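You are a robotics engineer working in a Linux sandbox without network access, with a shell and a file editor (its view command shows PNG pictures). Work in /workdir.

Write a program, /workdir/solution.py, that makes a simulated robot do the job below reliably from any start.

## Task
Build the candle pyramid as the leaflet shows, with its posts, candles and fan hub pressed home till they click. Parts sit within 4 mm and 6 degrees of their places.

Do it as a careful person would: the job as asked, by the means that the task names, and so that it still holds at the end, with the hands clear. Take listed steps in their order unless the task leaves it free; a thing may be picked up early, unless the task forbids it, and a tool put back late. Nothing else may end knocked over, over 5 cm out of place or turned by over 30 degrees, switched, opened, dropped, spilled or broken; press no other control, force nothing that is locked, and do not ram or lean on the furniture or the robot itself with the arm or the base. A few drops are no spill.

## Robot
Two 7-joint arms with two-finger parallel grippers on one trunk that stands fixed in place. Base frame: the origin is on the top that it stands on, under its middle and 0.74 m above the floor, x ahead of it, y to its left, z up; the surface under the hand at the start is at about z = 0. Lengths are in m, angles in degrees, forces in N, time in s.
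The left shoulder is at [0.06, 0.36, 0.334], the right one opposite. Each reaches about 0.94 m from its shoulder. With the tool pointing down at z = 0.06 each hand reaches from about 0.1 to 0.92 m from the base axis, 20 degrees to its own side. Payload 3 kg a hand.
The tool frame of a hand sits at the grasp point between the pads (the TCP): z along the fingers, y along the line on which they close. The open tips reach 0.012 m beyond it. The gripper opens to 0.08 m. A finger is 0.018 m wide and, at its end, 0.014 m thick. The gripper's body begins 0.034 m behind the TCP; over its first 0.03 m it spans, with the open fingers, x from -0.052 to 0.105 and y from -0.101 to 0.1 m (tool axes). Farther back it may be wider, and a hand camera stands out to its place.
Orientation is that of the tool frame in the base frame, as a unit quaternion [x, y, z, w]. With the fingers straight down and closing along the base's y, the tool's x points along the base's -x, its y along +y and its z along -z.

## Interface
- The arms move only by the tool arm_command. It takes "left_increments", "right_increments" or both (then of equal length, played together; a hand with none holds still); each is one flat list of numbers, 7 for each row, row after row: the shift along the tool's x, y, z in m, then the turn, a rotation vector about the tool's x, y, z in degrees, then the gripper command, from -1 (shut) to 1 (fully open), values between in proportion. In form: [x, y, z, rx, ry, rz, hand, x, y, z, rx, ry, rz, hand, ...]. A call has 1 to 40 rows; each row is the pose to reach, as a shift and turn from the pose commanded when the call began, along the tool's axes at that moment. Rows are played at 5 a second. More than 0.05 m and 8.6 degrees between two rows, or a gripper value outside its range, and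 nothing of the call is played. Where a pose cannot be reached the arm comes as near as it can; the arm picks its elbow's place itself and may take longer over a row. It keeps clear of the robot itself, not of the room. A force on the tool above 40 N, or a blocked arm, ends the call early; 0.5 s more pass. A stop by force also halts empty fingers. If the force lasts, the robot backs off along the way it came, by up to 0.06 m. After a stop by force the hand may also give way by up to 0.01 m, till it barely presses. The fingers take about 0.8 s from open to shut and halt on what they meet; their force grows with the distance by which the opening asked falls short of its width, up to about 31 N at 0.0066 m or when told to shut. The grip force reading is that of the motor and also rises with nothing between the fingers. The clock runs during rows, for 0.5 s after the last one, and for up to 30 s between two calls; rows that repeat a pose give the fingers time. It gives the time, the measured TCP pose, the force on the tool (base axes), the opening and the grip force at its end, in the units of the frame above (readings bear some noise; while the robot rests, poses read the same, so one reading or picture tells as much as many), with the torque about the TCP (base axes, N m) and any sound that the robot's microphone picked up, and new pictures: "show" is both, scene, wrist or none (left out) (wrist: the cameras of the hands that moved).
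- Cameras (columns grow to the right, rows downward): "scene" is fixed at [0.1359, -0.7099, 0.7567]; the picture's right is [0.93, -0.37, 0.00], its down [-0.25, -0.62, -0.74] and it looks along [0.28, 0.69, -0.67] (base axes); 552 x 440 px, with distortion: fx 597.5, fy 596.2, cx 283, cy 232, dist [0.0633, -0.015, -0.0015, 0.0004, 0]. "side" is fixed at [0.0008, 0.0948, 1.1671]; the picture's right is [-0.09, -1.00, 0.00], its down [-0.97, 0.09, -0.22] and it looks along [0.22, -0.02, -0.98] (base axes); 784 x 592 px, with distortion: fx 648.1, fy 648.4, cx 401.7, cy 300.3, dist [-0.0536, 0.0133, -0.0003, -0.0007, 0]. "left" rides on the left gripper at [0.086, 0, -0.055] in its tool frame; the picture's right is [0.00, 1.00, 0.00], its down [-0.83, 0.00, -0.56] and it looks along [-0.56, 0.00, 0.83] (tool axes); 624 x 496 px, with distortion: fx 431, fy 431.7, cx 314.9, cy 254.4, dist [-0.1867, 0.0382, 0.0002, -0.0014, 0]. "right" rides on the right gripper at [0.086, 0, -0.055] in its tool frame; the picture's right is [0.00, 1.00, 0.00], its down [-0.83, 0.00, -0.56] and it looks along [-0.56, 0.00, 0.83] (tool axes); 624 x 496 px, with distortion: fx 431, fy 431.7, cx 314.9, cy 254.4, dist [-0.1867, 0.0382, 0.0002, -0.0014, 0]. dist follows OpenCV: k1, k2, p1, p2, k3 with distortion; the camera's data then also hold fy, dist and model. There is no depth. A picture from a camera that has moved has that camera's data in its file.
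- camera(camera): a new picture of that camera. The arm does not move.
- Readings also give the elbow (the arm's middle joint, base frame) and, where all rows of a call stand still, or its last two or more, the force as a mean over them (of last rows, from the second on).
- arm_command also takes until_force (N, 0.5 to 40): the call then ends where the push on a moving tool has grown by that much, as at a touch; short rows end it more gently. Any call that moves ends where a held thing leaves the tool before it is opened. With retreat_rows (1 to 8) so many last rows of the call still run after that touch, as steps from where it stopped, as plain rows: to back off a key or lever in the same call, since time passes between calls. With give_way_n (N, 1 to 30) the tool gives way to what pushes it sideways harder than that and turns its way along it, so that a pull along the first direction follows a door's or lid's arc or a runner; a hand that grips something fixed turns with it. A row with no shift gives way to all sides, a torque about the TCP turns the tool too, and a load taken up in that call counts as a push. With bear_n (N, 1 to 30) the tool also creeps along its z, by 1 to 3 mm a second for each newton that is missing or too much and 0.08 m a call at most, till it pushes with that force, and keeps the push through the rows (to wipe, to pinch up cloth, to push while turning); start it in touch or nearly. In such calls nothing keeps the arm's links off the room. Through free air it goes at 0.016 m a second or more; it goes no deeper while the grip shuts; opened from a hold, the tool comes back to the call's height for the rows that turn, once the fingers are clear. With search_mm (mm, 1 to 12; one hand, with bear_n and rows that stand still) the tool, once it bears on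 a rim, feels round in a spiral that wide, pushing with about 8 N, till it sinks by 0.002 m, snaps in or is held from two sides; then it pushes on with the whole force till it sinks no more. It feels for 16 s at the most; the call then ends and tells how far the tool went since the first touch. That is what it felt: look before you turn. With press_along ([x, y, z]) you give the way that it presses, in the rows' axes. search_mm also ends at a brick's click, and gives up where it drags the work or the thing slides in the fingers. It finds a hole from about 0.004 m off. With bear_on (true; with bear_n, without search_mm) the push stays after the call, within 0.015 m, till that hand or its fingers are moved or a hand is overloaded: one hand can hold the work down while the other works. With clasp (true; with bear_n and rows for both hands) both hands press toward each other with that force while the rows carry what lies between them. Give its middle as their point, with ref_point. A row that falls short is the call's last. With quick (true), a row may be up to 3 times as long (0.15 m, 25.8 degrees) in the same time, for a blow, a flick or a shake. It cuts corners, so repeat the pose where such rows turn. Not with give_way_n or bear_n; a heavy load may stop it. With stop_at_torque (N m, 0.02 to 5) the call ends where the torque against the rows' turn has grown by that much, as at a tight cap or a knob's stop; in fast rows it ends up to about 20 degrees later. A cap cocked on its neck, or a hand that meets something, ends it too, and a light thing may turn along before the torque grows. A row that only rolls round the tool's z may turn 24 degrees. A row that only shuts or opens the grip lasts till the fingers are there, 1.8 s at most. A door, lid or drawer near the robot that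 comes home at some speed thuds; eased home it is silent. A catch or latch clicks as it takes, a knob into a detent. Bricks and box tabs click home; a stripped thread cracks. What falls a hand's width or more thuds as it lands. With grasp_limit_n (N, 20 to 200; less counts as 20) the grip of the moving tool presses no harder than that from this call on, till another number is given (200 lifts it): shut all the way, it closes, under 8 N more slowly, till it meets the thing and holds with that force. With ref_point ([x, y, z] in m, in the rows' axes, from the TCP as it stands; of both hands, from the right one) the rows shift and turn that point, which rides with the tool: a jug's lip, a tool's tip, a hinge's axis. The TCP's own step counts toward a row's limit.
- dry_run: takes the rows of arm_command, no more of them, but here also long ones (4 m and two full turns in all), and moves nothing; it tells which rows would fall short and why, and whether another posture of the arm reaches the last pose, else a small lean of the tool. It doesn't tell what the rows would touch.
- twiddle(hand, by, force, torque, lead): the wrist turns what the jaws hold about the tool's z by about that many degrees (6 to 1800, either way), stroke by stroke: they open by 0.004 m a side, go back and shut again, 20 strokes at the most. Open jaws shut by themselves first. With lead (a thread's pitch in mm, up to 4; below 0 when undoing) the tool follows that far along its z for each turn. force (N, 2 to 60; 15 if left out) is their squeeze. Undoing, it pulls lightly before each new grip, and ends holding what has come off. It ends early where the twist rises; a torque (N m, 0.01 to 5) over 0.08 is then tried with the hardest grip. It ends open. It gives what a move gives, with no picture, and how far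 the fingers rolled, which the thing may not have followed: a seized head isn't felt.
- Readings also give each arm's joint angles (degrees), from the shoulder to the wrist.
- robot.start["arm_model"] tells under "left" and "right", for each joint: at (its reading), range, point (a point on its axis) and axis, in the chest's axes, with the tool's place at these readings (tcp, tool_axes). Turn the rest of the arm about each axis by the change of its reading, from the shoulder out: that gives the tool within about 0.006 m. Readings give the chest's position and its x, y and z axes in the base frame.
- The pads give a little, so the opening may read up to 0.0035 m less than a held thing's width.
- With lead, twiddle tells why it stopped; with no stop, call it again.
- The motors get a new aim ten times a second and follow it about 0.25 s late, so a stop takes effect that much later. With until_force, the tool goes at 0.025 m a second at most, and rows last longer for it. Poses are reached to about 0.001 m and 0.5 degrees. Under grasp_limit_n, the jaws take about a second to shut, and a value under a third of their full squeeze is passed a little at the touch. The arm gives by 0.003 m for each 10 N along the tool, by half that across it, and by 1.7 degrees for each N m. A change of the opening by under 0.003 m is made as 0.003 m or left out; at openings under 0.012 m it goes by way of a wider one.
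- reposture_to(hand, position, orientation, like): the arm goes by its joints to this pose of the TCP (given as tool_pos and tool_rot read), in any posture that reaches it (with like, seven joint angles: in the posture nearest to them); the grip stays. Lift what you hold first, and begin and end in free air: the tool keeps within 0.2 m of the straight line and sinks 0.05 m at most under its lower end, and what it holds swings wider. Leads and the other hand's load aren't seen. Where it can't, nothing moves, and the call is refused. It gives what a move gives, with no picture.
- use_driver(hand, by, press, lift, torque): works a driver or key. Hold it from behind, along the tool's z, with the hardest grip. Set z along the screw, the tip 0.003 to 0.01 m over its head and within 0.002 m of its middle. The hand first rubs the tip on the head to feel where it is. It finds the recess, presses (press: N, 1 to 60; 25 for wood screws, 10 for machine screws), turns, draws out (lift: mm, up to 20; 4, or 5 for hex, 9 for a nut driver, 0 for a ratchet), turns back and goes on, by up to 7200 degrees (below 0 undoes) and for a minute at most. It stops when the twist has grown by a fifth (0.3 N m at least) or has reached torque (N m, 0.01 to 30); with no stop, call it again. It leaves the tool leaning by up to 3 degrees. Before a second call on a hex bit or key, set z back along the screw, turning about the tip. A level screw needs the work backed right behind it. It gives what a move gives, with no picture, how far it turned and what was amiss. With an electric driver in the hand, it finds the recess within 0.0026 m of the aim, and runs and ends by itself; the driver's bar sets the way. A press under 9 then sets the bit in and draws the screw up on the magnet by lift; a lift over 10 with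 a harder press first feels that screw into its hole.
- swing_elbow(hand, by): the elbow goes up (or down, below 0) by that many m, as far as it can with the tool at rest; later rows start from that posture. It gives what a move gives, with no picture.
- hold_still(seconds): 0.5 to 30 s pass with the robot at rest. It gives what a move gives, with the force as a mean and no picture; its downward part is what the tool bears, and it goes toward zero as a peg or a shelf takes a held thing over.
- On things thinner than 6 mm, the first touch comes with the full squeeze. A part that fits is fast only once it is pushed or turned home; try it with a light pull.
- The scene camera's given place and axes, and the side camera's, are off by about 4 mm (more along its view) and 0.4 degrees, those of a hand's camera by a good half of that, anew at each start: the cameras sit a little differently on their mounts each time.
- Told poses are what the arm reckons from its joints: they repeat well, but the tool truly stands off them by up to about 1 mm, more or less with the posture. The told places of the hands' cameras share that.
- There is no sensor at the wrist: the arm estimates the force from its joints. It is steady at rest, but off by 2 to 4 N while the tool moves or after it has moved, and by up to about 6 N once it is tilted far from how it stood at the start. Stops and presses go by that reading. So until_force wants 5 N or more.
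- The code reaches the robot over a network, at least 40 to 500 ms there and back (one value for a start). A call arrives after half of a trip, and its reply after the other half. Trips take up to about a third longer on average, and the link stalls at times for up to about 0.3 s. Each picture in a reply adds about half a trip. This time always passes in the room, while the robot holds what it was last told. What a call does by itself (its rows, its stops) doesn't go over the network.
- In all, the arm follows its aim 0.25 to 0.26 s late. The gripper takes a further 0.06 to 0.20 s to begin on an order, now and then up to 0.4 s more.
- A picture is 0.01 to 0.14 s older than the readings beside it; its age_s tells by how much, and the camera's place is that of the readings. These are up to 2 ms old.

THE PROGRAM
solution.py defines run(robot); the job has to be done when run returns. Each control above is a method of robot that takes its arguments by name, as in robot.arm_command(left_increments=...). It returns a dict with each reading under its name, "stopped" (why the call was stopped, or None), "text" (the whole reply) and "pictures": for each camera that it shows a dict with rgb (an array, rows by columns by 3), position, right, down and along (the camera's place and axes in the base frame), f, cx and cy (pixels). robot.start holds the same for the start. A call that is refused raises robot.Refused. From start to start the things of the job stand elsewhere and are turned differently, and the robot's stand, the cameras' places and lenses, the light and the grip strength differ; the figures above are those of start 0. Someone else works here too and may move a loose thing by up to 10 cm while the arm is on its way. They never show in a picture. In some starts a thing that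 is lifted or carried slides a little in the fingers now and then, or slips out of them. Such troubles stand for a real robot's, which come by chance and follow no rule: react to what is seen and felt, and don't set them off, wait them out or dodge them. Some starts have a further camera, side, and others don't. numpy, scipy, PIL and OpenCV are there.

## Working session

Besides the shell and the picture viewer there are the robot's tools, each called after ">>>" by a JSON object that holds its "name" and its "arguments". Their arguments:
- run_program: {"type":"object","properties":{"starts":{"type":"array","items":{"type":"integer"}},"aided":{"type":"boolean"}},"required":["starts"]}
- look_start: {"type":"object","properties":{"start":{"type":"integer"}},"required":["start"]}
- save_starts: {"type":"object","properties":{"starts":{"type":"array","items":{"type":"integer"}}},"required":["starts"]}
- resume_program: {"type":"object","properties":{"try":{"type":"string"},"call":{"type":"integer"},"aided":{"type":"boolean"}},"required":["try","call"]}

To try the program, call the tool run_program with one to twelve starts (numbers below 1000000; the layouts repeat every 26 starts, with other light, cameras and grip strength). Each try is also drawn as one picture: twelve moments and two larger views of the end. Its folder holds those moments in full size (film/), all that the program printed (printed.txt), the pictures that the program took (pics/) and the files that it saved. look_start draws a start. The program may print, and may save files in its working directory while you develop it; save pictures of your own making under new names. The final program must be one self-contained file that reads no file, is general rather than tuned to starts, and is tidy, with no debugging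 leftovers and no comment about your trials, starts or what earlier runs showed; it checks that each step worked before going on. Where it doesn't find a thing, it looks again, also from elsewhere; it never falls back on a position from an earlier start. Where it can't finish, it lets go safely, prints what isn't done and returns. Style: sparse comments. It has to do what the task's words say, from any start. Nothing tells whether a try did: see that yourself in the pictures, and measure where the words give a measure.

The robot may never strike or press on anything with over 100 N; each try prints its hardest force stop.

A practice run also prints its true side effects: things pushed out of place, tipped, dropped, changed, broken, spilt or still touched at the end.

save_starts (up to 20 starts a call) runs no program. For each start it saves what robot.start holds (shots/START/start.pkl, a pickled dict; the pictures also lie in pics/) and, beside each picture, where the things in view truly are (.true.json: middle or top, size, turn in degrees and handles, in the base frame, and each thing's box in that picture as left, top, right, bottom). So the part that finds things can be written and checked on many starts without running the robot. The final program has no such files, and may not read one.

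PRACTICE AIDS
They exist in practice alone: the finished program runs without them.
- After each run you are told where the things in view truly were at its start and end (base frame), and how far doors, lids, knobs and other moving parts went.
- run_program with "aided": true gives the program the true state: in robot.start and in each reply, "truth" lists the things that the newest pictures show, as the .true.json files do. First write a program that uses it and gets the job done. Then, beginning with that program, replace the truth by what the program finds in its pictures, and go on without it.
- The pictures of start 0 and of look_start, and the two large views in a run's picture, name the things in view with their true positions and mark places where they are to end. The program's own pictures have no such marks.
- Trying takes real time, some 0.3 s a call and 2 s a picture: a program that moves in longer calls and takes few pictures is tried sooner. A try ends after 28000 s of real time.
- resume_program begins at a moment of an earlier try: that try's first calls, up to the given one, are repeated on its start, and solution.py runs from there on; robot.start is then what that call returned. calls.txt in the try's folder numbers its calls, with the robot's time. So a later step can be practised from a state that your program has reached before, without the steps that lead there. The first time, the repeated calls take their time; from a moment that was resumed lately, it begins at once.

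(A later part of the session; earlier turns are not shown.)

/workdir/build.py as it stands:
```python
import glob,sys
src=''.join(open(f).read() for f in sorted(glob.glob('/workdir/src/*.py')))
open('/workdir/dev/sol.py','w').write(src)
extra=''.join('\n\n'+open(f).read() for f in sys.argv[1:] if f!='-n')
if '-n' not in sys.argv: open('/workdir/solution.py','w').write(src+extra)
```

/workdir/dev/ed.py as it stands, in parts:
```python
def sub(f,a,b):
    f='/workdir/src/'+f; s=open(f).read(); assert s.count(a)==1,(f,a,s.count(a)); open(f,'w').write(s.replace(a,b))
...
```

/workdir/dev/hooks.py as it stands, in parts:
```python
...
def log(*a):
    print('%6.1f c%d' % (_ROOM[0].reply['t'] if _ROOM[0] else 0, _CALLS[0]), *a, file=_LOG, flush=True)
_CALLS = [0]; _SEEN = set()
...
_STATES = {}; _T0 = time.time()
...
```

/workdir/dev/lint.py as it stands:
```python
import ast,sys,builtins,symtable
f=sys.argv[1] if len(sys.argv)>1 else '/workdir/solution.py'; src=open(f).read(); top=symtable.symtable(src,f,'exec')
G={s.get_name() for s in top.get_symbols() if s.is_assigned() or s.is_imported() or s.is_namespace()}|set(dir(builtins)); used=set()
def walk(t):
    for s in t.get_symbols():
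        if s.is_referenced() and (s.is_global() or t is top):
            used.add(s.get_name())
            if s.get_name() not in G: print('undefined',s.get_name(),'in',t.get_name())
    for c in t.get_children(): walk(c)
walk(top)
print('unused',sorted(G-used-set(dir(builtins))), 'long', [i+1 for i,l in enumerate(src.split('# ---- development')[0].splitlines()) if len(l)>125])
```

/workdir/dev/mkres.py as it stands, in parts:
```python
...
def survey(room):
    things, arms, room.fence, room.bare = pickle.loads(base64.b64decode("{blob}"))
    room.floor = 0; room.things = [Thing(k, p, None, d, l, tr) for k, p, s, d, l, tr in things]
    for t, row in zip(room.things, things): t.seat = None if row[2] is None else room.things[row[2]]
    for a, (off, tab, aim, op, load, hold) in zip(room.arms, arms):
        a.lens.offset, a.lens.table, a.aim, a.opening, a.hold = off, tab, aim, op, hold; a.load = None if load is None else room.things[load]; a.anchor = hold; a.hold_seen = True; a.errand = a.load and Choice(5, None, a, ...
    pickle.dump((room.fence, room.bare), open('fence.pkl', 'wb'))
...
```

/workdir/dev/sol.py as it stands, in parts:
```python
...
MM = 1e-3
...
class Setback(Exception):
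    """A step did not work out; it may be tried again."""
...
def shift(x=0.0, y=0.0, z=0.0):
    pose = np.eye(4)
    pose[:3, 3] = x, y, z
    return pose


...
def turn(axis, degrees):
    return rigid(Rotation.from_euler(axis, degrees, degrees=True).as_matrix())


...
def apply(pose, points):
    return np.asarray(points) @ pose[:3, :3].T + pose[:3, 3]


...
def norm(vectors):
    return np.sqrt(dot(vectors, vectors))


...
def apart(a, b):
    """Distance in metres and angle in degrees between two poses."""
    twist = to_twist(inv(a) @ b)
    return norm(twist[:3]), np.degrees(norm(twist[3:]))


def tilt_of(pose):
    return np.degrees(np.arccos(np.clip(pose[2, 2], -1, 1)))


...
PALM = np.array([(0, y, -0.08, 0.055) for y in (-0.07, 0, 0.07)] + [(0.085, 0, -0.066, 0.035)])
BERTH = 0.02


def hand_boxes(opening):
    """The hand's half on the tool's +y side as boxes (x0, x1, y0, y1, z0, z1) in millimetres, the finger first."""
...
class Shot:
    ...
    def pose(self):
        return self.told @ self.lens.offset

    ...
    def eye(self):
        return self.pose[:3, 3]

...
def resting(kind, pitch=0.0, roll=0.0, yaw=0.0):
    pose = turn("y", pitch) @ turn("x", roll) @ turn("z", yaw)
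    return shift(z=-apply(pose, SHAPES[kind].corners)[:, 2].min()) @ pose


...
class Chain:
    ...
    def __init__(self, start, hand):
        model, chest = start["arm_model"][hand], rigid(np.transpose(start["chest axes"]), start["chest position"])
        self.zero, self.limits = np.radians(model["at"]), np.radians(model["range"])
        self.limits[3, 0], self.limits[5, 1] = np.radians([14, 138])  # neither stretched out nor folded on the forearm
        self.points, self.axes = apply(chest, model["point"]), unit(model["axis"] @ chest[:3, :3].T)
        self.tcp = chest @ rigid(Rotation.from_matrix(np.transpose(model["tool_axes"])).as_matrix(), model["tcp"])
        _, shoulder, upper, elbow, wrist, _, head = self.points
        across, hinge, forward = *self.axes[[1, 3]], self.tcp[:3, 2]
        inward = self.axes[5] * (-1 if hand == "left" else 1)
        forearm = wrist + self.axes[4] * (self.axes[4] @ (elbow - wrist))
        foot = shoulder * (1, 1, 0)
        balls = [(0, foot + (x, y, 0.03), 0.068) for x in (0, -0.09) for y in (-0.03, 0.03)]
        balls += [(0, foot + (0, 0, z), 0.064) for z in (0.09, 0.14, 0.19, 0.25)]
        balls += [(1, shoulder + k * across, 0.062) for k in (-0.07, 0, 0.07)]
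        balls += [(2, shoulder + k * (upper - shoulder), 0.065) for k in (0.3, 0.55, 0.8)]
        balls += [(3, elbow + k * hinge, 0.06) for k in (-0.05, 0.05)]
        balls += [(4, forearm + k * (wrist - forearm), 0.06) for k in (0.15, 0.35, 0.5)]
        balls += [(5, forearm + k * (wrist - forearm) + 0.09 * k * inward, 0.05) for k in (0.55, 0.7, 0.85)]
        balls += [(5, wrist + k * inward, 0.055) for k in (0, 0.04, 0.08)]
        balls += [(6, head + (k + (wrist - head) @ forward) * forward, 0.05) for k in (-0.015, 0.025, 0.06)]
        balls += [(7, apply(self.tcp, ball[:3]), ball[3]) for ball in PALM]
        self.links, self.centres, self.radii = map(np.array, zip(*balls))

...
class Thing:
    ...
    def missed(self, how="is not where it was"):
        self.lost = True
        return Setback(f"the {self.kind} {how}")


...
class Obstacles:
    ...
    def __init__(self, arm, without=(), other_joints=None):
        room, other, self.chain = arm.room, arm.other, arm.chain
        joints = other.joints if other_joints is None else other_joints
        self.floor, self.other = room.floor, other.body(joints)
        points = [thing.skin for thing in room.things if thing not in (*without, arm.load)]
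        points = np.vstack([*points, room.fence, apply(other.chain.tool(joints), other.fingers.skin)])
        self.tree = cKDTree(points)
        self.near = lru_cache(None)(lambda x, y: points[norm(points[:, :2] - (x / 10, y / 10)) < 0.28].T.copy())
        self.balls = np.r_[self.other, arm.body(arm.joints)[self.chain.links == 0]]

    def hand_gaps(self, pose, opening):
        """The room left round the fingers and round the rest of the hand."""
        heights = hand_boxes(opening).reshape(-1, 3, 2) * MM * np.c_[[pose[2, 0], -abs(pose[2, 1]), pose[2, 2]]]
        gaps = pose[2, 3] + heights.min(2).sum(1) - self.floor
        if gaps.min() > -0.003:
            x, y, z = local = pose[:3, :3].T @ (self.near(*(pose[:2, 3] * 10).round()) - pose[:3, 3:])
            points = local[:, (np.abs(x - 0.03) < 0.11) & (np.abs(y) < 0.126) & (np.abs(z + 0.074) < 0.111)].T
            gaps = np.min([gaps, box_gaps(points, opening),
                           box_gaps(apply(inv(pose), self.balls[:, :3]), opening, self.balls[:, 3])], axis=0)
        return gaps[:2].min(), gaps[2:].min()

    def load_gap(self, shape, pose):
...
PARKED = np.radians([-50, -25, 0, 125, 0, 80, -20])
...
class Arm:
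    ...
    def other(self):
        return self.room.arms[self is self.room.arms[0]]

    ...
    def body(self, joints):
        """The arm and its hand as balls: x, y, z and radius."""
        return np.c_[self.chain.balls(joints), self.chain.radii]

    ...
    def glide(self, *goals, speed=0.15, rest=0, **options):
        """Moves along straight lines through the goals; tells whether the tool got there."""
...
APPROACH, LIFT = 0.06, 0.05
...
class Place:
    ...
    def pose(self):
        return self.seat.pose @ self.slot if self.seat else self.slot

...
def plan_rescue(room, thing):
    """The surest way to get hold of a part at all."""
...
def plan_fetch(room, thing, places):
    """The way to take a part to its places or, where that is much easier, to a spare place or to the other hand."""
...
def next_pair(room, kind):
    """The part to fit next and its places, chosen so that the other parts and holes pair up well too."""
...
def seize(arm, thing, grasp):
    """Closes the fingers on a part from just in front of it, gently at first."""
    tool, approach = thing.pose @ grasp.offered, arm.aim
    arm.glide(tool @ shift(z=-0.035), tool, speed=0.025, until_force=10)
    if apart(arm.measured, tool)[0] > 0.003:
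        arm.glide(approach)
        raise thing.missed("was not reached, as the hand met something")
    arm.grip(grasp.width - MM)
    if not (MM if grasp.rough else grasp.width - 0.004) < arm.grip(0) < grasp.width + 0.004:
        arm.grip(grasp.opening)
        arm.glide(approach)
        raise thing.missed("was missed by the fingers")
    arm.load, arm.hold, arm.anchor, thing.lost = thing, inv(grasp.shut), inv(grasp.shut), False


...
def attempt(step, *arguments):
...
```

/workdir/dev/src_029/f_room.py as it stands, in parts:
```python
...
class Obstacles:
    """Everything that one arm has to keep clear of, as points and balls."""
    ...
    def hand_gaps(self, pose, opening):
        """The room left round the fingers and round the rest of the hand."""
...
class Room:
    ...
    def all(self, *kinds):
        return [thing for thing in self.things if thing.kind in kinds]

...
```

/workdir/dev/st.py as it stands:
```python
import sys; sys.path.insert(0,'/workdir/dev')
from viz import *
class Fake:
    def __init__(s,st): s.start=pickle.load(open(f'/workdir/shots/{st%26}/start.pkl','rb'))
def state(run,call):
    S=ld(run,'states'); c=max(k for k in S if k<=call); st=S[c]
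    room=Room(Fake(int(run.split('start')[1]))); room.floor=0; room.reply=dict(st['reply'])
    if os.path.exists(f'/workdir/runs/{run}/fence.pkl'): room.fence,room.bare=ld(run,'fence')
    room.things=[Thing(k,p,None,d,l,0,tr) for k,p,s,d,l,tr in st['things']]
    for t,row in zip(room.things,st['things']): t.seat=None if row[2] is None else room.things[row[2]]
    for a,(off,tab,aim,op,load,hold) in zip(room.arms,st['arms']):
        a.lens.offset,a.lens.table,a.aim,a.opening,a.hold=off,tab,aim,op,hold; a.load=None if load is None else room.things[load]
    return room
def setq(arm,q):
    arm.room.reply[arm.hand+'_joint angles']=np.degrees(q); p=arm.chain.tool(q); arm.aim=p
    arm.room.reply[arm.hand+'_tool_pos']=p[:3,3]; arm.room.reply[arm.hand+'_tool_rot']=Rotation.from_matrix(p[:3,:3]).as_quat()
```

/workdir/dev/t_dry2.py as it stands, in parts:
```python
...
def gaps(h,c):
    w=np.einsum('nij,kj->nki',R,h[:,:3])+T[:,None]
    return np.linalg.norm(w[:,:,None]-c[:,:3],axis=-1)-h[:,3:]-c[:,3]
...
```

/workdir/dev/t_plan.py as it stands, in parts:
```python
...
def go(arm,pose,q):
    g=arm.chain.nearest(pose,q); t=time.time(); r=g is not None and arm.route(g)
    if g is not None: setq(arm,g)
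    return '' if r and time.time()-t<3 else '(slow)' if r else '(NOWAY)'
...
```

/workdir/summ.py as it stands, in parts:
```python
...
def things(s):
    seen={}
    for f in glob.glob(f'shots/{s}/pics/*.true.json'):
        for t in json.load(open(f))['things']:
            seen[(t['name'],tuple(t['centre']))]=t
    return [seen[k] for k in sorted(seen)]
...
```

```bash
cd /workdir/dev && cat ed.py t_plan.py && python - <<'EOF'
from ed import *
sub('b_shapes','''BERTH = 0.02
''','''BERTH = 0.02
# points of the hand, and how far the robot keeps each from the middle of either arm's column
GUARDED = np.array([(0, -79, -54, 123), (0, 79, -54, 123), (84, 0, -63, 116), (0, 0, 5, 120), (-5, 0, -61, 146)]) * MM
''')
sub('f_room','''        self.balls = np.r_[self.other, arm.body(arm.joints)[self.chain.links == 0]]
''','''        self.balls = np.r_[self.other, arm.body(arm.joints)[self.chain.links == 0]]
        self.columns = np.r_[arm.chain.column, other.chain.column]
''')
sub('f_room','''        return gaps[:2].min(), gaps[2:].min()
''','''        guarded = norm(apply(pose, GUARDED[:, :3])[:, None] - self.columns) - GUARDED[:, 3:]
        return gaps[:2].min(), min(gaps[2:].min(), guarded.min())
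''')
sub('e_chain','''        foot = shoulder * (1, 1, 0)
''','''        foot = shoulder * (1, 1, 0)
        self.column = foot + [(0.006, 0.006, z) for z in (0.095, 0.112, 0.13)]
''')
sub('k_work','''    if apart(arm.measured, tool)[0] > 0.003:
        arm.glide(approach)
        raise thing.missed("was not reached, as the hand met something")
''','''    if apart(arm.measured, tool)[0] > 0.003:
        touched = arm.room.reply["stopped"]
        arm.glide(approach)
        if touched:
            raise thing.missed("was not reached, as the hand met something")
        thing.tried += [tool] * 3
        raise Setback(f"the {arm.hand} arm fell short of the {thing.kind}")
''')
EOF
sed -i 's/Thing(k, p, None, d, l, tr)/Thing(k, p, None, d, l, 0, tr)/' mkres.py; cd .. && python build.py && python dev/lint.py
```

```text
def sub(f,a,b):
    f='/workdir/src/'+f; s=open(f).read(); assert s.count(a)==1,(f,a,s.count(a)); open(f,'w').write(s.replace(a,b))
def span(f,a,b,new):
    f='/workdir/src/'+f; s=open(f).read(); i=s.index(a); j=s.index(b,i+1) if b else len(s); open(f,'w').write(s[:i]+new+s[j:])
from st import *
def room_of(L):
    room=Room(Fake(L)); room.things=[]; room.floor=0; T=truth(L)
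    for k,p,seat in pickle.load(open(f'/workdir/dev/rooms/{L}.pkl','rb')):
        t=Thing(k,p,seat and room.the(seat))
        if k=='vane' and not seat:
            _,c,yaw,tilt=min((x for x in T if x[0]==k),key=lambda x:norm(x[1]-t.middle))
            if tilt in(32,150):
                p=turn('z',yaw)@(resting('vane',10.8,-30) if tilt==32 else resting('vane',5.4,150)); t.pose=shift(*(t.middle-apply(p,t.shape.middle))[:2])@p
        room.things.append(t)
    g=np.array([(x,y,0) for x in np.arange(.05,.8,.042) for y in np.arange(-.55,.55,.042)])+(0,room.the('base').pose[1,3],0); room.bare=g[np.minimum(norm(g-(.04,.36,0)),norm(g-(.04,-.36,0)))>.17]
    for a in room.arms: setq(a,PARKED)
    return room
def go(arm,pose,q):
    g=arm.chain.nearest(pose,q); t=time.time(); r=g is not None and arm.route(g)
    if g is not None: setq(arm,g)
    return '' if r and time.time()-t<3 else '(slow)' if r else '(NOWAY)'
def tell(c,kind):
    G=c.grasp.shut; pitch=np.degrees(np.arctan2(-G[2,0],-G[2,2]))
    return ' %s%.1f'%(c.arm.hand[0],c.cost)+('/%d'%round(pitch) if abs(pitch)>1 else '')+('r' if kind=='vane' and G[1,1]>0 else '')
def pick(room,th,c):
    arm=c.arm; o=tell(c,th.kind)
    if not arm.other.load: o+=go(arm.other,arm.other.chain.tool(PARKED),PARKED)
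    room.reply[arm.hand+'_gripper_width']=c.grasp.opening
    tool=th.pose@c.grasp.offered; o+=go(arm,tool@shift(z=-APPROACH),c.joints); q=arm.chain.nearest(shift(z=0 if arm.other.load else LIFT)@tool,arm.joints); setq(arm,q)
    arm.load,arm.hold=th,inv(c.grasp.shut); room.reply[arm.hand+'_gripper_width']=c.grasp.width-MM; arm.errand=c
    if arm.other.load:
        g=arm.other; g.load=None; setq(g,g.chain.nearest(g.aim@shift(z=-APPROACH),g.joints)); o+=go(g,g.chain.tool(PARKED),PARKED)
    return o
def do(room,th,pl):
    c=plan_fetch(room,th,pl); arm=c.arm
    if arm is None or len(th.tried)>5: room.things.remove(th); return ' NONE'
    o=pick(room,th,c); th.seat=None
    if not c.place:
        for n,c in enumerate(itertools.islice((c for c in takeovers(arm.other,th,pl) if hands_clear(arm.hold,arm.width,c.grasp)),6)):
            if m:=plan_meeting(arm,c.grasp): break
        else: arm.load=None; room.things.remove(th); return o+' NOMEET'
        c.joints=m[2]; o+=' @%d%s'%(n,(m[0][:3,3]*100).round().astype(int))+go(arm,m[0],m[1]); th.pose=m[0]@arm.hold; o+=pick(room,th,c); arm=c.arm
    p=Planner(arm,th).to_put(arm.hold,[c.place]); o+=go(arm,shift(z=c.place.hover)@c.place.pose@c.grasp.shut,p.joints); arm.load=None
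    th.pose,th.seat=c.place.pose,c.place.seat; th.done=th.seat is room.the(PARTS[th.kind].seat)
    if not th.done: o+='>'; th.tried+=[np.eye(4)]*2
    return o
if __name__=='__main__':
  for L in ([int(a) for a in sys.argv[1:]] or sorted(int(f.split('/')[-1][:-4]) for f in glob.glob('/workdir/dev/rooms/*.pkl'))):
    room=room_of(L); t=time.time(); o=''
    for kind in PARTS:
        o+=' |'+kind[:2]
        while any(not x.done for x in room.all(kind)):
            t1=time.time(); d=do(room,*((h,[]) if kind=='turntable' and (h:=hemmed_in(room)) else next_pair(room,kind))); o+=d
            if os.environ.get("V"): print(d,"%.0fs"%(time.time()-t1),flush=True)
    print(L,'%.0fs'%(time.time()-t),o,flush=True)
unused ['run'] long []Traceback (most recent call last):
  File "<stdin>", line 2, in <module>
  File "/workdir/dev/ed.py", line 2, in sub
    f='/workdir/src/'+f; s=open(f).read(); assert s.count(a)==1,(f,a,s.count(a)); open(f,'w').write(s.replace(a,b))
                           ~~~~^^^
FileNotFoundError: [Errno 2] No such file or directory: '/workdir/src/b_shapes'
```

```bash
cd /workdir/dev && python - <<'EOF'
from ed import *
sub('b_shapes.py','''BERTH = 0.02
''','''BERTH = 0.02
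# points of the hand, and how far the robot keeps each from the middle of either arm's column
GUARDED = np.array([(0, -79, -54, 123), (0, 79, -54, 123), (84, 0, -63, 116), (0, 0, 5, 120), (-5, 0, -61, 146)]) * MM
''')
sub('f_room.py','''        self.balls = np.r_[self.other, arm.body(arm.joints)[self.chain.links == 0]]
''','''        self.balls = np.r_[self.other, arm.body(arm.joints)[self.chain.links == 0]]
        self.columns = np.r_[arm.chain.column, other.chain.column]
''')
sub('f_room.py','''        return gaps[:2].min(), gaps[2:].min()
''','''        guarded = norm(apply(pose, GUARDED[:, :3])[:, None] - self.columns) - GUARDED[:, 3:]
        return gaps[:2].min(), min(gaps[2:].min(), guarded.min())
''')
sub('e_chain.py','''        foot = shoulder * (1, 1, 0)
''','''        foot = shoulder * (1, 1, 0)
        self.column = foot + [(0.006, 0.006, z) for z in (0.095, 0.112, 0.13)]
''')
sub('k_work.py','''    if apart(arm.measured, tool)[0] > 0.003:
        arm.glide(approach)
        raise thing.missed("was not reached, as the hand met something")
''','''    if apart(arm.measured, tool)[0] > 0.003:
        touched = arm.room.reply["stopped"]
        arm.glide(approach)
        if touched:
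            raise thing.missed("was not reached, as the hand met something")
        thing.tried += [tool] * 3
        raise Setback(f"the {arm.hand} arm fell short of the {thing.kind}")
''')
EOF
cd .. && python build.py && python dev/lint.py && cat > dev/t_foot.py <<'EOF'
from t_plan import *
def trial(x,y,yaw):
    room=state('029_start229',430)
    for a in room.arms: setq(a,PARKED)
    th=next(t for t in room.all('vane') if not t.done); th.tried=[]
    th.pose=shift(x*MM,y*MM)@turn('z',yaw)@resting('vane',10.8,-30); th.lost=False
    t=time.time(); th,pl=next_pair(room,'vane'); c=plan_fetch(room,th,pl); s='NONE'
    if c.arm:
        tool=th.pose@c.grasp.offered
        s='%s %.1f rough %s to %s at %s %s w %.0f slant %.0f gaps %s'%(c.arm.hand,c.cost,c.grasp.rough,c.place and bool(c.place.seat),(c.grasp.offered[:3,3]/MM).round(),Rotation.from_matrix(c.grasp.offered[:3,:3]).as_euler('ZYX',degrees=True).round(),c.grasp.width/MM,180-tilt_of(tool),np.round(np.array(Obstacles(c.arm,[th]).hand_gaps(tool,c.grasp.opening))/MM))
        s+=go(c.arm,tool@shift(z=-APPROACH),c.joints)
    print((x,y,yaw),'%.0fs'%(time.time()-t),s,flush=True)
for a in sys.argv[1:]: trial(*map(float,a.split(',')))
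EOF
cd dev; nproc; (python t_foot.py 154,-285,-63 188,-271,-70 & python t_foot.py 170,-330,0 190,-360,90 & python t_foot.py 140,-270,130 250,-330,180 & wait)
```

```text
unused ['run'] long []
2
(140.0, -270.0, 130.0) 19s NONE
(170.0, -330.0, 0.0) 22s right 5.0 rough True to None at [49. -4. 16.] [-169.  -30.  139.] w 34 slant 42 gaps [ 2. 14.]
(154.0, -285.0, -63.0) 23s left 7.8 rough True to None at [-2.  4. 20.] [124.   8. 168.] w 20 slant 29 gaps [7. 5.](slow)
(190.0, -360.0, 90.0) 18s NONE
(188.0, -271.0, -70.0) 20s left 8.9 rough False to True at [ 6. -4. 16.] [136.  -2. 162.] w 12 slant 16 gaps [6. 7.]
(250.0, -330.0, 180.0) 34s right 8.8 rough False to True at [ 6. -3. 19.] [175.  14. 161.] w 12 slant 12 gaps [11. 25.]
```

```bash
cd /workdir/dev && cat > t_foot2.py <<'EOF'
from t_plan import *
def trial(x,y,yaw):
    room=state('029_start229',430)
    for a in room.arms: setq(a,PARKED)
    th=next(t for t in room.all('vane') if not t.done); th.tried=[]
    th.pose=shift(x*MM,y*MM)@turn('z',yaw)@resting('vane',10.8,-30); th.lost=False
    for k in range(6):
        t=time.time(); c=plan_rescue(room,th); s='NONE'; th.tried.append(np.eye(4))
        if c.arm:
            tool=th.pose@c.grasp.offered
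            s='%s %.1f at %s %s w %.0f slant %.0f gaps %s'%(c.arm.hand,c.cost,(c.grasp.offered[:3,3]/MM).round(),Rotation.from_matrix(c.grasp.offered[:3,:3]).as_euler('ZYX',degrees=True).round(),c.grasp.width/MM,180-tilt_of(tool),np.round(np.array(Obstacles(c.arm,[th]).hand_gaps(tool,c.grasp.opening))/MM))
        print((x,y,yaw),'%.0fs'%(time.time()-t),s,flush=True)
for a in sys.argv[1:]: trial(*map(float,a.split(',')))
EOF
(python t_foot2.py 154,-285,-63 190,-360,90 > /tmp/a & python t_foot2.py 140,-270,130 170,-330,-80 > /tmp/b & wait); cat /tmp/a /tmp/b
```

```text
(154.0, -285.0, -63.0) 2s left 7.8 at [-2.  4. 20.] [124.   8. 168.] w 20 slant 29 gaps [7. 5.]
(154.0, -285.0, -63.0) 3s NONE
(154.0, -285.0, -63.0) 3s NONE
(154.0, -285.0, -63.0) 3s NONE
(154.0, -285.0, -63.0) 3s NONE
(154.0, -285.0, -63.0) 2s NONE
(190.0, -360.0, 90.0) 2s NONE
(190.0, -360.0, 90.0) 3s left 14.3 at [35. -4. 15.] [178. -37. 127.] w 34 slant 42 gaps [0. 6.]
(190.0, -360.0, 90.0) 3s NONE
(190.0, -360.0, 90.0) 2s NONE
(190.0, -360.0, 90.0) 2s NONE
(190.0, -360.0, 90.0) 2s NONE
(140.0, -270.0, 130.0) 3s NONE
(140.0, -270.0, 130.0) 2s NONE
(140.0, -270.0, 130.0) 2s NONE
(140.0, -270.0, 130.0) 2s NONE
(140.0, -270.0, 130.0) 2s NONE
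(140.0, -270.0, 130.0) 2s left 11.6 at [62. -2. 17.] [ -16.   30. -144.] w 51 slant 28 gaps [1. 3.]
(170.0, -330.0, -80.0) 2s NONE
(170.0, -330.0, -80.0) 2s NONE
(170.0, -330.0, -80.0) 2s NONE
(170.0, -330.0, -80.0) 2s NONE
(170.0, -330.0, -80.0) 2s NONE
(170.0, -330.0, -80.0) 2s NONE
```

```bash
cd /workdir && cat > dev/x6.py <<'EOF'
_grip = Arm.grip
def _gr(self, opening):
    w = _grip(self, opening); log('   grip %.1f -> %.1f' % (opening * 1000, w * 1000)); return w
Arm.grip = _gr
def build(room):
    near = lambda t: min(norm((t.pose[:3, 3] - a.chain.column[0])[:2]) for a in room.arms)
    for thing in sorted((t for t in room.all('vane') if not t.lost and not t.seat and near(t) < 0.235), key=near)[:2]:
        start = thing.middle; print('vane', round(near(thing), 3))
        for k in range(8):
            _STATES[_CALLS[0]] = dict(things=[(t.kind, t.pose, room.things.index(t.seat) if t.seat else None, t.done, t.lost, list(t.tried)) for t in room.things],
              arms=[(a.lens.offset, a.lens.table, a.aim, a.opening, room.things.index(a.load) if a.load else None, a.hold) for a in room.arms], reply={k: v for k, v in room.reply.items() if k != 'pictures'})
            pickle.dump(_STATES, open('states.pkl', 'wb'))
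            laden = [a for a in room.arms if a.load]
            if laden: attempt(deliver, laden[0])
            elif thing.lost: attempt(find_again, room, thing)
            elif norm(thing.middle - start) > 0.11: print('moved'); break
            else: attempt(fetch, room, thing, [])
EOF
python build.py dev/hooks.py dev/x6.py
```

```text
(no output)
```

>>> {"name": "run_program", "arguments": {"starts": [229,21,47,202,206,183,224,201], "aided": true}}

```text
start 229: the program ran to its end; ended at 416 s after 149 calls; force stops 0; side effects: none; picture: runs/032_start229/film.png
truly, at the start (base frame, m): pyramid base middle [0.383, 0.021, 0.011], turned -85.0 degrees; tree turntable middle [0.188, 0.221, 0.1], turned 72.0 degrees; three-armed bridge middle [0.367, 0.448, 0.011], turned 97.0 degrees; fan vane middle [0.315, -0.213, 0.03], turned 90.0 degrees; fan vane middle [0.385, -0.213, 0.03], turned 90.0 degrees; fan vane middle [0.529, -0.176, 0.008], turned 64.0 degrees; fan vane middle [0.283, -0.358, 0.008], turned -95.0 degrees; fan vane middle [0.205, -0.31, 0.008], turned -70.0 degrees; fan vane middle [0.51, -0.364, 0.008], turned 56.0 degrees; turned post middle [0.345, 0.275, 0.085], turned -90.0 degrees; turned post middle [0.345, 0.225, 0.085], turned -90.0 degrees; turned post middle [0.345, 0.175, 0.085], turned -90.0 degrees; candle middle [0.295, 0.275, 0.049], turned -90.0 degrees; candle middle [0.295, 0.225, 0.049], turned -90.0 degrees; candle middle [0.295, 0.175, 0.049], turned -90.0 degrees; fan hub middle [0.117, -0.122, 0.027], turned 163.0 degrees
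truly, at the end (base frame, m): pyramid base middle [0.383, 0.021, 0.011], turned -85.0 degrees; tree turntable middle [0.188, 0.221, 0.1], turned 72.0 degrees; three-armed bridge middle [0.367, 0.448, 0.011], turned 97.0 degrees; fan vane middle [0.315, -0.213, 0.03], turned 90.0 degrees; fan vane middle [0.385, -0.213, 0.03], turned 90.0 degrees; fan vane middle [0.529, -0.176, 0.008], turned 64.0 degrees; fan vane middle [0.64, -0.124, 0.008], turned 150.0 degrees; fan vane middle [0.602, -0.257, 0.008], turned 28.0 degrees; fan vane middle [0.51, -0.364, 0.008], turned 56.0 degrees; turned post middle [0.345, 0.275, 0.085], turned -90.0 degrees; turned post middle [0.345, 0.225, 0.085], turned -90.0 degrees; turned post middle [0.345, 0.175, 0.085], turned -90.0 degrees; candle middle [0.295, 0.275, 0.049], turned -90.0 degrees; candle middle [0.295, 0.225, 0.049], turned -90.0 degrees; candle middle [0.295, 0.175, 0.049], turned -90.0 degrees; fan hub middle [0.117, -0.122, 0.027], turned 163.0 degrees
vane 0.15
Setback: the vane was missed by the fingers.
Setback: the vane was missed by the fingers.
moved
vane 0.223
moved
Not fitted: turntable, post, post, post, bridge, candle, candle, candle, hub, vane, vane, vane, vane, vane, vane.

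start 21: the program ran to its end; ended at 333 s after 118 calls; force stops 0; side effects: none; picture: runs/032_start21/film.png
truly, at the start (base frame, m): pyramid base middle [0.383, 0.021, 0.011], turned -85.0 degrees; tree turntable middle [0.188, 0.221, 0.1], turned 72.0 degrees; three-armed bridge middle [0.367, 0.448, 0.011], turned 97.0 degrees; fan vane middle [0.315, -0.213, 0.03], turned 90.0 degrees; fan vane middle [0.385, -0.213, 0.03], turned 90.0 degrees; fan vane middle [0.529, -0.176, 0.008], turned 64.0 degrees; fan vane middle [0.283, -0.358, 0.008], turned -95.0 degrees; fan vane middle [0.205, -0.31, 0.008], turned -70.0 degrees; fan vane middle [0.51, -0.364, 0.008], turned 56.0 degrees; turned post middle [0.345, 0.275, 0.085], turned -90.0 degrees; turned post middle [0.345, 0.225, 0.085], turned -90.0 degrees; turned post middle [0.345, 0.175, 0.085], turned -90.0 degrees; candle middle [0.295, 0.275, 0.049], turned -90.0 degrees; candle middle [0.295, 0.225, 0.049], turned -90.0 degrees; candle middle [0.295, 0.175, 0.049], turned -90.0 degrees; fan hub middle [0.117, -0.122, 0.027], turned 163.0 degrees
truly, at the end (base frame, m): pyramid base middle [0.383, 0.021, 0.011], turned -85.0 degrees; tree turntable middle [0.188, 0.221, 0.1], turned 72.0 degrees; three-armed bridge middle [0.367, 0.448, 0.011], turned 97.0 degrees; fan vane middle [0.314, -0.214, 0.03], turned 92.0 degrees; fan vane middle [0.384, -0.211, 0.03], turned 92.0 degrees; fan vane middle [0.529, -0.176, 0.008], turned 64.0 degrees; fan vane middle [0.724, -0.167, 0.008], turned 149.0 degrees; fan vane middle [0.595, -0.242, 0.008], turned -50.0 degrees; fan vane middle [0.51, -0.364, 0.008], turned 56.0 degrees; turned post middle [0.345, 0.275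, 0.085], turned -90.0 degrees; turned post middle [0.345, 0.225, 0.085], turned -90.0 degrees; turned post middle [0.345, 0.175, 0.085], turned -90.0 degrees; candle middle [0.295, 0.275, 0.049], turned -90.0 degrees; candle middle [0.295, 0.225, 0.049], turned -90.0 degrees; candle middle [0.295, 0.175, 0.049], turned -90.0 degrees; fan hub middle [0.117, -0.122, 0.027], turned 163.0 degrees
vane 0.15
Setback: the vane slid in the fingers.
Setback: the vane was laid down, since it could not be fitted as it was held.
moved
vane 0.223
moved
Not fitted: turntable, post, post, post, bridge, candle, candle, candle, hub, vane, vane, vane, vane, vane, vane.

start 47: the program ran to its end; ended at 431 s after 144 calls; force stops 0; side effects: none; picture: runs/032_start47/film.png
truly, at the start (base frame, m): pyramid base middle [0.383, 0.021, 0.011], turned -85.0 degrees; tree turntable middle [0.188, 0.221, 0.1], turned 72.0 degrees; three-armed bridge middle [0.367, 0.448, 0.011], turned 97.0 degrees; fan vane middle [0.315, -0.213, 0.03], turned 90.0 degrees; fan vane middle [0.385, -0.213, 0.03], turned 90.0 degrees; fan vane middle [0.529, -0.176, 0.008], turned 64.0 degrees; fan vane middle [0.283, -0.358, 0.008], turned -95.0 degrees; fan vane middle [0.205, -0.31, 0.008], turned -70.0 degrees; fan vane middle [0.51, -0.364, 0.008], turned 56.0 degrees; turned post middle [0.345, 0.275, 0.085], turned -90.0 degrees; turned post middle [0.345, 0.225, 0.085], turned -90.0 degrees; turned post middle [0.345, 0.175, 0.085], turned -90.0 degrees; candle middle [0.295, 0.275, 0.049], turned -90.0 degrees; candle middle [0.295, 0.225, 0.049], turned -90.0 degrees; candle middle [0.295, 0.175, 0.049], turned -90.0 degrees; fan hub middle [0.117, -0.122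, 0.027], turned 163.0 degrees
truly, at the end (base frame, m): pyramid base middle [0.383, 0.021, 0.011], turned -85.0 degrees; tree turntable middle [0.188, 0.221, 0.1], turned 72.0 degrees; three-armed bridge middle [0.367, 0.448, 0.011], turned 97.0 degrees; fan vane middle [0.315, -0.213, 0.03], turned 90.0 degrees; fan vane middle [0.385, -0.213, 0.03], turned 90.0 degrees; fan vane middle [0.529, -0.176, 0.008], turned 64.0 degrees; fan vane middle [0.598, -0.249, 0.008], turned -90.0 degrees; fan vane middle [0.164, -0.33, 0.008], turned -72.0 degrees; fan vane middle [0.51, -0.364, 0.008], turned 56.0 degrees; turned post middle [0.345, 0.275, 0.085], turned -90.0 degrees; turned post middle [0.345, 0.225, 0.085], turned -90.0 degrees; turned post middle [0.345, 0.175, 0.085], turned -90.0 degrees; candle middle [0.295, 0.275, 0.049], turned -90.0 degrees; candle middle [0.295, 0.225, 0.049], turned -90.0 degrees; candle middle [0.295, 0.175, 0.049], turned -90.0 degrees; fan hub middle [0.117, -0.122, 0.027], turned 163.0 degrees
vane 0.149
Setback: the vane was missed by the fingers.
Setback: no grasp takes the vane to its place.
Setback: no grasp takes the vane to its place.
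Setback: no grasp takes the vane to its place.
Setback: no grasp takes the vane to its place.
Setback: no grasp takes the vane to its place.
Setback: no grasp takes the vane to its place.
vane 0.222
moved
Not fitted: turntable, post, post, post, bridge, candle, candle, candle, hub, vane, vane, vane, vane, vane, vane.

start 202: the program ran to its end; ended at 241 s after 93 calls; force stops 0; side effects: none; picture: runs/032_start202/film.png
truly, at the start (base frame, m): pyramid base middle [0.388, -0.086, 0.011], turned 82.0 degrees; tree turntable middle [0.483, 0.267, 0.1], turned 10.0 degrees; three-armed bridge middle [0.333, 0.295, 0.011], turned -20.0 degrees; fan vane middle [0.29, -0.302, 0.03], turned 97.0 degrees; fan vane middle [0.157, -0.171, 0.008], turned 92.0 degrees; fan vane middle [0.546, -0.37, 0.008], turned 170.0 degrees; fan vane middle [0.306, -0.425, 0.03], turned -83.0 degrees; fan vane middle [0.459, -0.522, 0.008], turned -47.0 degrees; fan vane middle [0.208, -0.427, 0.008], turned -58.0 degrees; turned post middle [0.36, 0.171, 0.085], turned -91.0 degrees; turned post middle [0.359, 0.121, 0.085], turned -91.0 degrees; turned post middle [0.358, 0.071, 0.085], turned -91.0 degrees; candle middle [0.31, 0.172, 0.049], turned -91.0 degrees; candle middle [0.309, 0.122, 0.049], turned -91.0 degrees; candle middle [0.308, 0.072, 0.049], turned -91.0 degrees; fan hub middle [0.45, -0.255, 0.027], turned 8.0 degrees
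truly, at the end (base frame, m): pyramid base middle [0.388, -0.086, 0.011], turned 82.0 degrees; tree turntable middle [0.483, 0.267, 0.1], turned 10.0 degrees; three-armed bridge middle [0.333, 0.295, 0.011], turned -20.0 degrees; fan vane middle [0.295, -0.292, 0.03], turned 94.0 degrees; fan vane middle [0.639, 0.295, 0.008], turned -121.0 degrees; fan vane middle [0.546, -0.37, 0.008], turned 170.0 degrees; fan vane middle [0.303, -0.415, 0.03], turned -86.0 degrees; fan vane middle [0.459, -0.522, 0.008], turned -47.0 degrees; fan vane middle [0.304, -0.586, 0.008], turned -30.0 degrees; turned post middle [0.36, 0.171, 0.085], turned -91.0 degrees; turned post middle [0.359, 0.121, 0.085], turned -91.0 degrees; turned post middle [0.358, 0.071, 0.085], turned -91.0 degrees; candle middle [0.31, 0.172, 0.049], turned -91.0 degrees; candle middle [0.309, 0.122, 0.049], turned -91.0 degrees; candle middle [0.308, 0.072, 0.049], turned -91.0 degrees; fan hub middle [0.388, -0.274, 0.027], turned 3.0 degrees
vane 0.122
moved
vane 0.167
moved
Not fitted: turntable, post, post, post, bridge, candle, candle, candle, hub, vane, vane, vane, vane, vane, vane.

start 206: the program ran to its end; ended at 291 s after 104 calls; force stops 0; side effects: none; picture: runs/032_start206/film.png
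truly, at the start (base frame, m): pyramid base middle [0.366, 0.103, 0.011], turned -90.0 degrees; tree turntable middle [0.184, 0.243, 0.1], turned 27.0 degrees; three-armed bridge middle [0.469, 0.603, 0.011], turned 4.0 degrees; fan vane middle [0.186, -0.124, 0.008], turned 50.0 degrees; fan vane middle [0.541, -0.19, 0.008], turned 70.0 degrees; fan vane middle [0.489, -0.074, 0.008], turned 31.0 degrees; fan vane middle [0.224, -0.276, 0.008], turned 103.0 degrees; fan vane middle [0.316, -0.226, 0.03], turned -80.0 degrees; fan vane middle [0.467, -0.318, 0.008], turned -82.0 degrees; turned post middle [0.373, 0.357, 0.085], turned -87.0 degrees; turned post middle [0.375, 0.307, 0.085], turned -87.0 degrees; turned post middle [0.378, 0.257, 0.085], turned -87.0 degrees; candle middle [0.323, 0.355, 0.049], turned -87.0 degrees; candle middle [0.325, 0.305, 0.049], turned -87.0 degrees; candle middle [0.328, 0.255, 0.049], turned -87.0 degrees; fan hub middle [0.181, 0.06, 0.027], turned 148.0 degrees
truly, at the end (base frame, m): pyramid base middle [0.366, 0.103, 0.011], turned -90.0 degrees; tree turntable middle [0.184, 0.243, 0.1], turned 27.0 degrees; three-armed bridge middle [0.469, 0.603, 0.011], turned 4.0 degrees; fan vane middle [0.472, -0.208, 0.008], turned 90.0 degrees; fan vane middle [0.541, -0.19, 0.008], turned 70.0 degrees; fan vane middle [0.489, -0.074, 0.008], turned 31.0 degrees; fan vane middle [0.388, -0.292, 0.008], turned 90.0 degrees; fan vane middle [0.316, -0.226, 0.03], turned -80.0 degrees; fan vane middle [0.467, -0.318, 0.008], turned -82.0 degrees; turned post middle [0.373, 0.357, 0.085], turned -87.0 degrees; turned post middle [0.375, 0.307, 0.085], turned -87.0 degrees; turned post middle [0.378, 0.257, 0.085], turned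 -87.0 degrees; candle middle [0.323, 0.355, 0.049], turned -87.0 degrees; candle middle [0.325, 0.305, 0.049], turned -87.0 degrees; candle middle [0.328, 0.255, 0.049], turned -87.0 degrees; fan hub middle [0.181, 0.06, 0.027], turned 148.0 degrees
vane 0.175
moved
vane 0.217
moved
Not fitted: turntable, post, post, post, bridge, candle, candle, candle, hub, vane, vane, vane, vane, vane, vane.

start 183: the program ran to its end; ended at 176 s after 71 calls; force stops 0; side effects: none; picture: runs/032_start183/film.png
truly, at the start (base frame, m): pyramid base middle [0.396, 0.054, 0.011], turned -91.0 degrees; tree turntable middle [0.214, 0.186, 0.1], turned 76.0 degrees; three-armed bridge middle [0.441, 0.536, 0.011], turned -66.0 degrees; fan vane middle [0.202, -0.284, 0.008], turned 119.0 degrees; fan vane middle [0.357, -0.133, 0.008], turned 79.0 degrees; fan vane middle [0.465, -0.131, 0.008], turned -76.0 degrees; fan vane middle [0.294, -0.201, 0.008], turned 83.0 degrees; fan vane middle [0.434, -0.339, 0.008], turned 73.0 degrees; fan vane middle [0.54, -0.302, 0.008], turned 29.0 degrees; turned post middle [0.38, 0.355, 0.085], turned -93.0 degrees; turned post middle [0.378, 0.305, 0.085], turned -93.0 degrees; turned post middle [0.375, 0.255, 0.085], turned -93.0 degrees; candle middle [0.33, 0.357, 0.049], turned -93.0 degrees; candle middle [0.328, 0.307, 0.049], turned -93.0 degrees; candle middle [0.326, 0.257, 0.049], turned -93.0 degrees; fan hub middle [0.169, 0.02, 0.027], turned 68.0 degrees
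truly, at the end (base frame, m): pyramid base middle [0.396, 0.054, 0.011], turned -91.0 degrees; tree turntable middle [0.214, 0.186, 0.1], turned 76.0 degrees; three-armed bridge middle [0.441, 0.536, 0.011], turned -66.0 degrees; fan vane middle [0.346, -0.459, 0.008], turned -150.0 degrees; fan vane middle [0.357, -0.133, 0.008], turned 79.0 degrees; fan vane middle [0.465, -0.131, 0.008], turned -76.0 degrees; fan vane middle [0.294, -0.201, 0.008], turned 83.0 degrees; fan vane middle [0.434, -0.339, 0.008], turned 73.0 degrees; fan vane middle [0.54, -0.302, 0.008], turned 29.0 degrees; turned post middle [0.38, 0.355, 0.085], turned -93.0 degrees; turned post middle [0.378, 0.305, 0.085], turned -93.0 degrees; turned post middle [0.375, 0.255, 0.085], turned -93.0 degrees; candle middle [0.33, 0.357, 0.049], turned -93.0 degrees; candle middle [0.328, 0.307, 0.049], turned -93.0 degrees; candle middle [0.326, 0.257, 0.049], turned -93.0 degrees; fan hub middle [0.169, 0.02, 0.027], turned 68.0 degrees
vane 0.164
moved
Not fitted: turntable, post, post, post, bridge, candle, candle, candle, hub, vane, vane, vane, vane, vane, vane.

start 224: the program ran to its end; ended at 186 s after 71 calls; force stops 0; side effects: none; picture: runs/032_start224/film.png
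truly, at the start (base frame, m): pyramid base middle [0.363, 0.003, 0.011], turned -94.0 degrees; tree turntable middle [0.371, 0.383, 0.09], turned 101.0 degrees; three-armed bridge middle [0.304, 0.476, 0.011], turned 0.0 degrees; fan vane middle [0.229, -0.323, 0.008], turned 104.0 degrees; fan vane middle [0.452, -0.193, 0.008], turned -135.0 degrees; fan vane middle [0.541, -0.253, 0.008], turned 91.0 degrees; fan vane middle [0.249, -0.182, 0.008], turned 176.0 degrees; fan vane middle [0.338, -0.33, 0.008], turned 134.0 degrees; fan vane middle [0.48, -0.423, 0.008], turned 160.0 degrees; turned post middle [0.259, 0.296, 0.085], turned -106.0 degrees; turned post middle [0.246, 0.248, 0.085], turned -106.0 degrees; turned post middle [0.233, 0.2, 0.085], turned -106.0 degrees; candle middle [0.211, 0.31, 0.049], turned -106.0 degrees; candle middle [0.198, 0.261, 0.049], turned -106.0 degrees; candle middle [0.184, 0.213, 0.049], turned -106.0 degrees; fan hub middle [0.107, -0.082, 0.027], turned 66.0 degrees
truly, at the end (base frame, m): pyramid base middle [0.363, 0.003, 0.011], turned -94.0 degrees; tree turntable middle [0.371, 0.385, 0.09], turned 101.0 degrees; three-armed bridge middle [0.304, 0.476, 0.011], turned 0.0 degrees; fan vane middle [0.641, -0.124, 0.008], turned 120.0 degrees; fan vane middle [0.452, -0.193, 0.008], turned -135.0 degrees; fan vane middle [0.541, -0.253, 0.008], turned 91.0 degrees; fan vane middle [0.249, -0.182, 0.008], turned 176.0 degrees; fan vane middle [0.338, -0.33, 0.008], turned 134.0 degrees; fan vane middle [0.48, -0.423, 0.008], turned 160.0 degrees; turned post middle [0.259, 0.296, 0.085], turned -106.0 degrees; turned post middle [0.246, 0.248, 0.085], turned -106.0 degrees; turned post middle [0.233, 0.2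, 0.085], turned -106.0 degrees; candle middle [0.211, 0.31, 0.049], turned -106.0 degrees; candle middle [0.198, 0.261, 0.049], turned -106.0 degrees; candle middle [0.184, 0.213, 0.049], turned -106.0 degrees; fan hub middle [0.107, -0.082, 0.027], turned 66.0 degrees
vane 0.177
moved
Not fitted: turntable, post, post, post, bridge, candle, candle, candle, hub, vane, vane, vane, vane, vane, vane.

start 201: the program ran to its end; ended at 326 s after 136 calls; force stops 0; side effects: none; picture: runs/032_start201/film.png
truly, at the start (base frame, m): pyramid base middle [0.319, -0.003, 0.011], turned 4.0 degrees; tree turntable middle [0.287, 0.205, 0.104], turned -69.0 degrees; three-armed bridge middle [0.255, 0.399, 0.011], turned 11.0 degrees; fan vane middle [0.116, -0.009, 0.008], turned 52.0 degrees; fan vane middle [0.505, -0.263, 0.008], turned 6.0 degrees; fan vane middle [0.432, -0.199, 0.008], turned -5.0 degrees; fan vane middle [0.302, -0.447, 0.008], turned -66.0 degrees; fan vane middle [0.485, -0.412, 0.008], turned 90.0 degrees; fan vane middle [0.192, -0.429, 0.008], turned -26.0 degrees; turned post middle [0.206, 0.254, 0.085], turned -89.0 degrees; turned post middle [0.207, 0.204, 0.085], turned -89.0 degrees; turned post middle [0.208, 0.154, 0.085], turned -89.0 degrees; candle middle [0.156, 0.253, 0.049], turned -89.0 degrees; candle middle [0.157, 0.203, 0.049], turned -89.0 degrees; candle middle [0.158, 0.153, 0.049], turned -89.0 degrees; fan hub middle [0.145, -0.183, 0.027], turned 35.0 degrees
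truly, at the end (base frame, m): pyramid base middle [0.319, -0.003, 0.011], turned 4.0 degrees; tree turntable middle [0.287, 0.205, 0.104], turned -69.0 degrees; three-armed bridge middle [0.255, 0.399, 0.011], turned 11.0 degrees; fan vane middle [0.116, -0.009, 0.008], turned 52.0 degrees; fan vane middle [0.505, -0.263, 0.008], turned 6.0 degrees; fan vane middle [0.432, -0.199, 0.008], turned -5.0 degrees; fan vane middle [0.64, -0.376, 0.008], turned -90.0 degrees; fan vane middle [0.485, -0.412, 0.008], turned 90.0 degrees; fan vane middle [0.43, 0.299, 0.008], turned -53.0 degrees; turned post middle [0.206, 0.254, 0.085], turned -89.0 degrees; turned post middle [0.207, 0.204, 0.085], turned -89.0 degrees; turned post middle [0.208, 0.154, 0.085], turned -89.0 degrees; candle middle [0.156, 0.253, 0.049], turned -89.0 degrees; candle middle [0.157, 0.203, 0.049], turned -89.0 degrees; candle middle [0.158, 0.153, 0.049], turned -89.0 degrees; fan hub middle [0.145, -0.183, 0.027], turned 35.0 degrees
vane 0.102
Setback: the vane slid in the fingers.
Setback: the vane was laid down, since it could not be fitted as it was held.
moved
vane 0.222
moved
Not fitted: turntable, post, post, post, bridge, candle, candle, candle, hub, vane, vane, vane, vane, vane, vane.
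```

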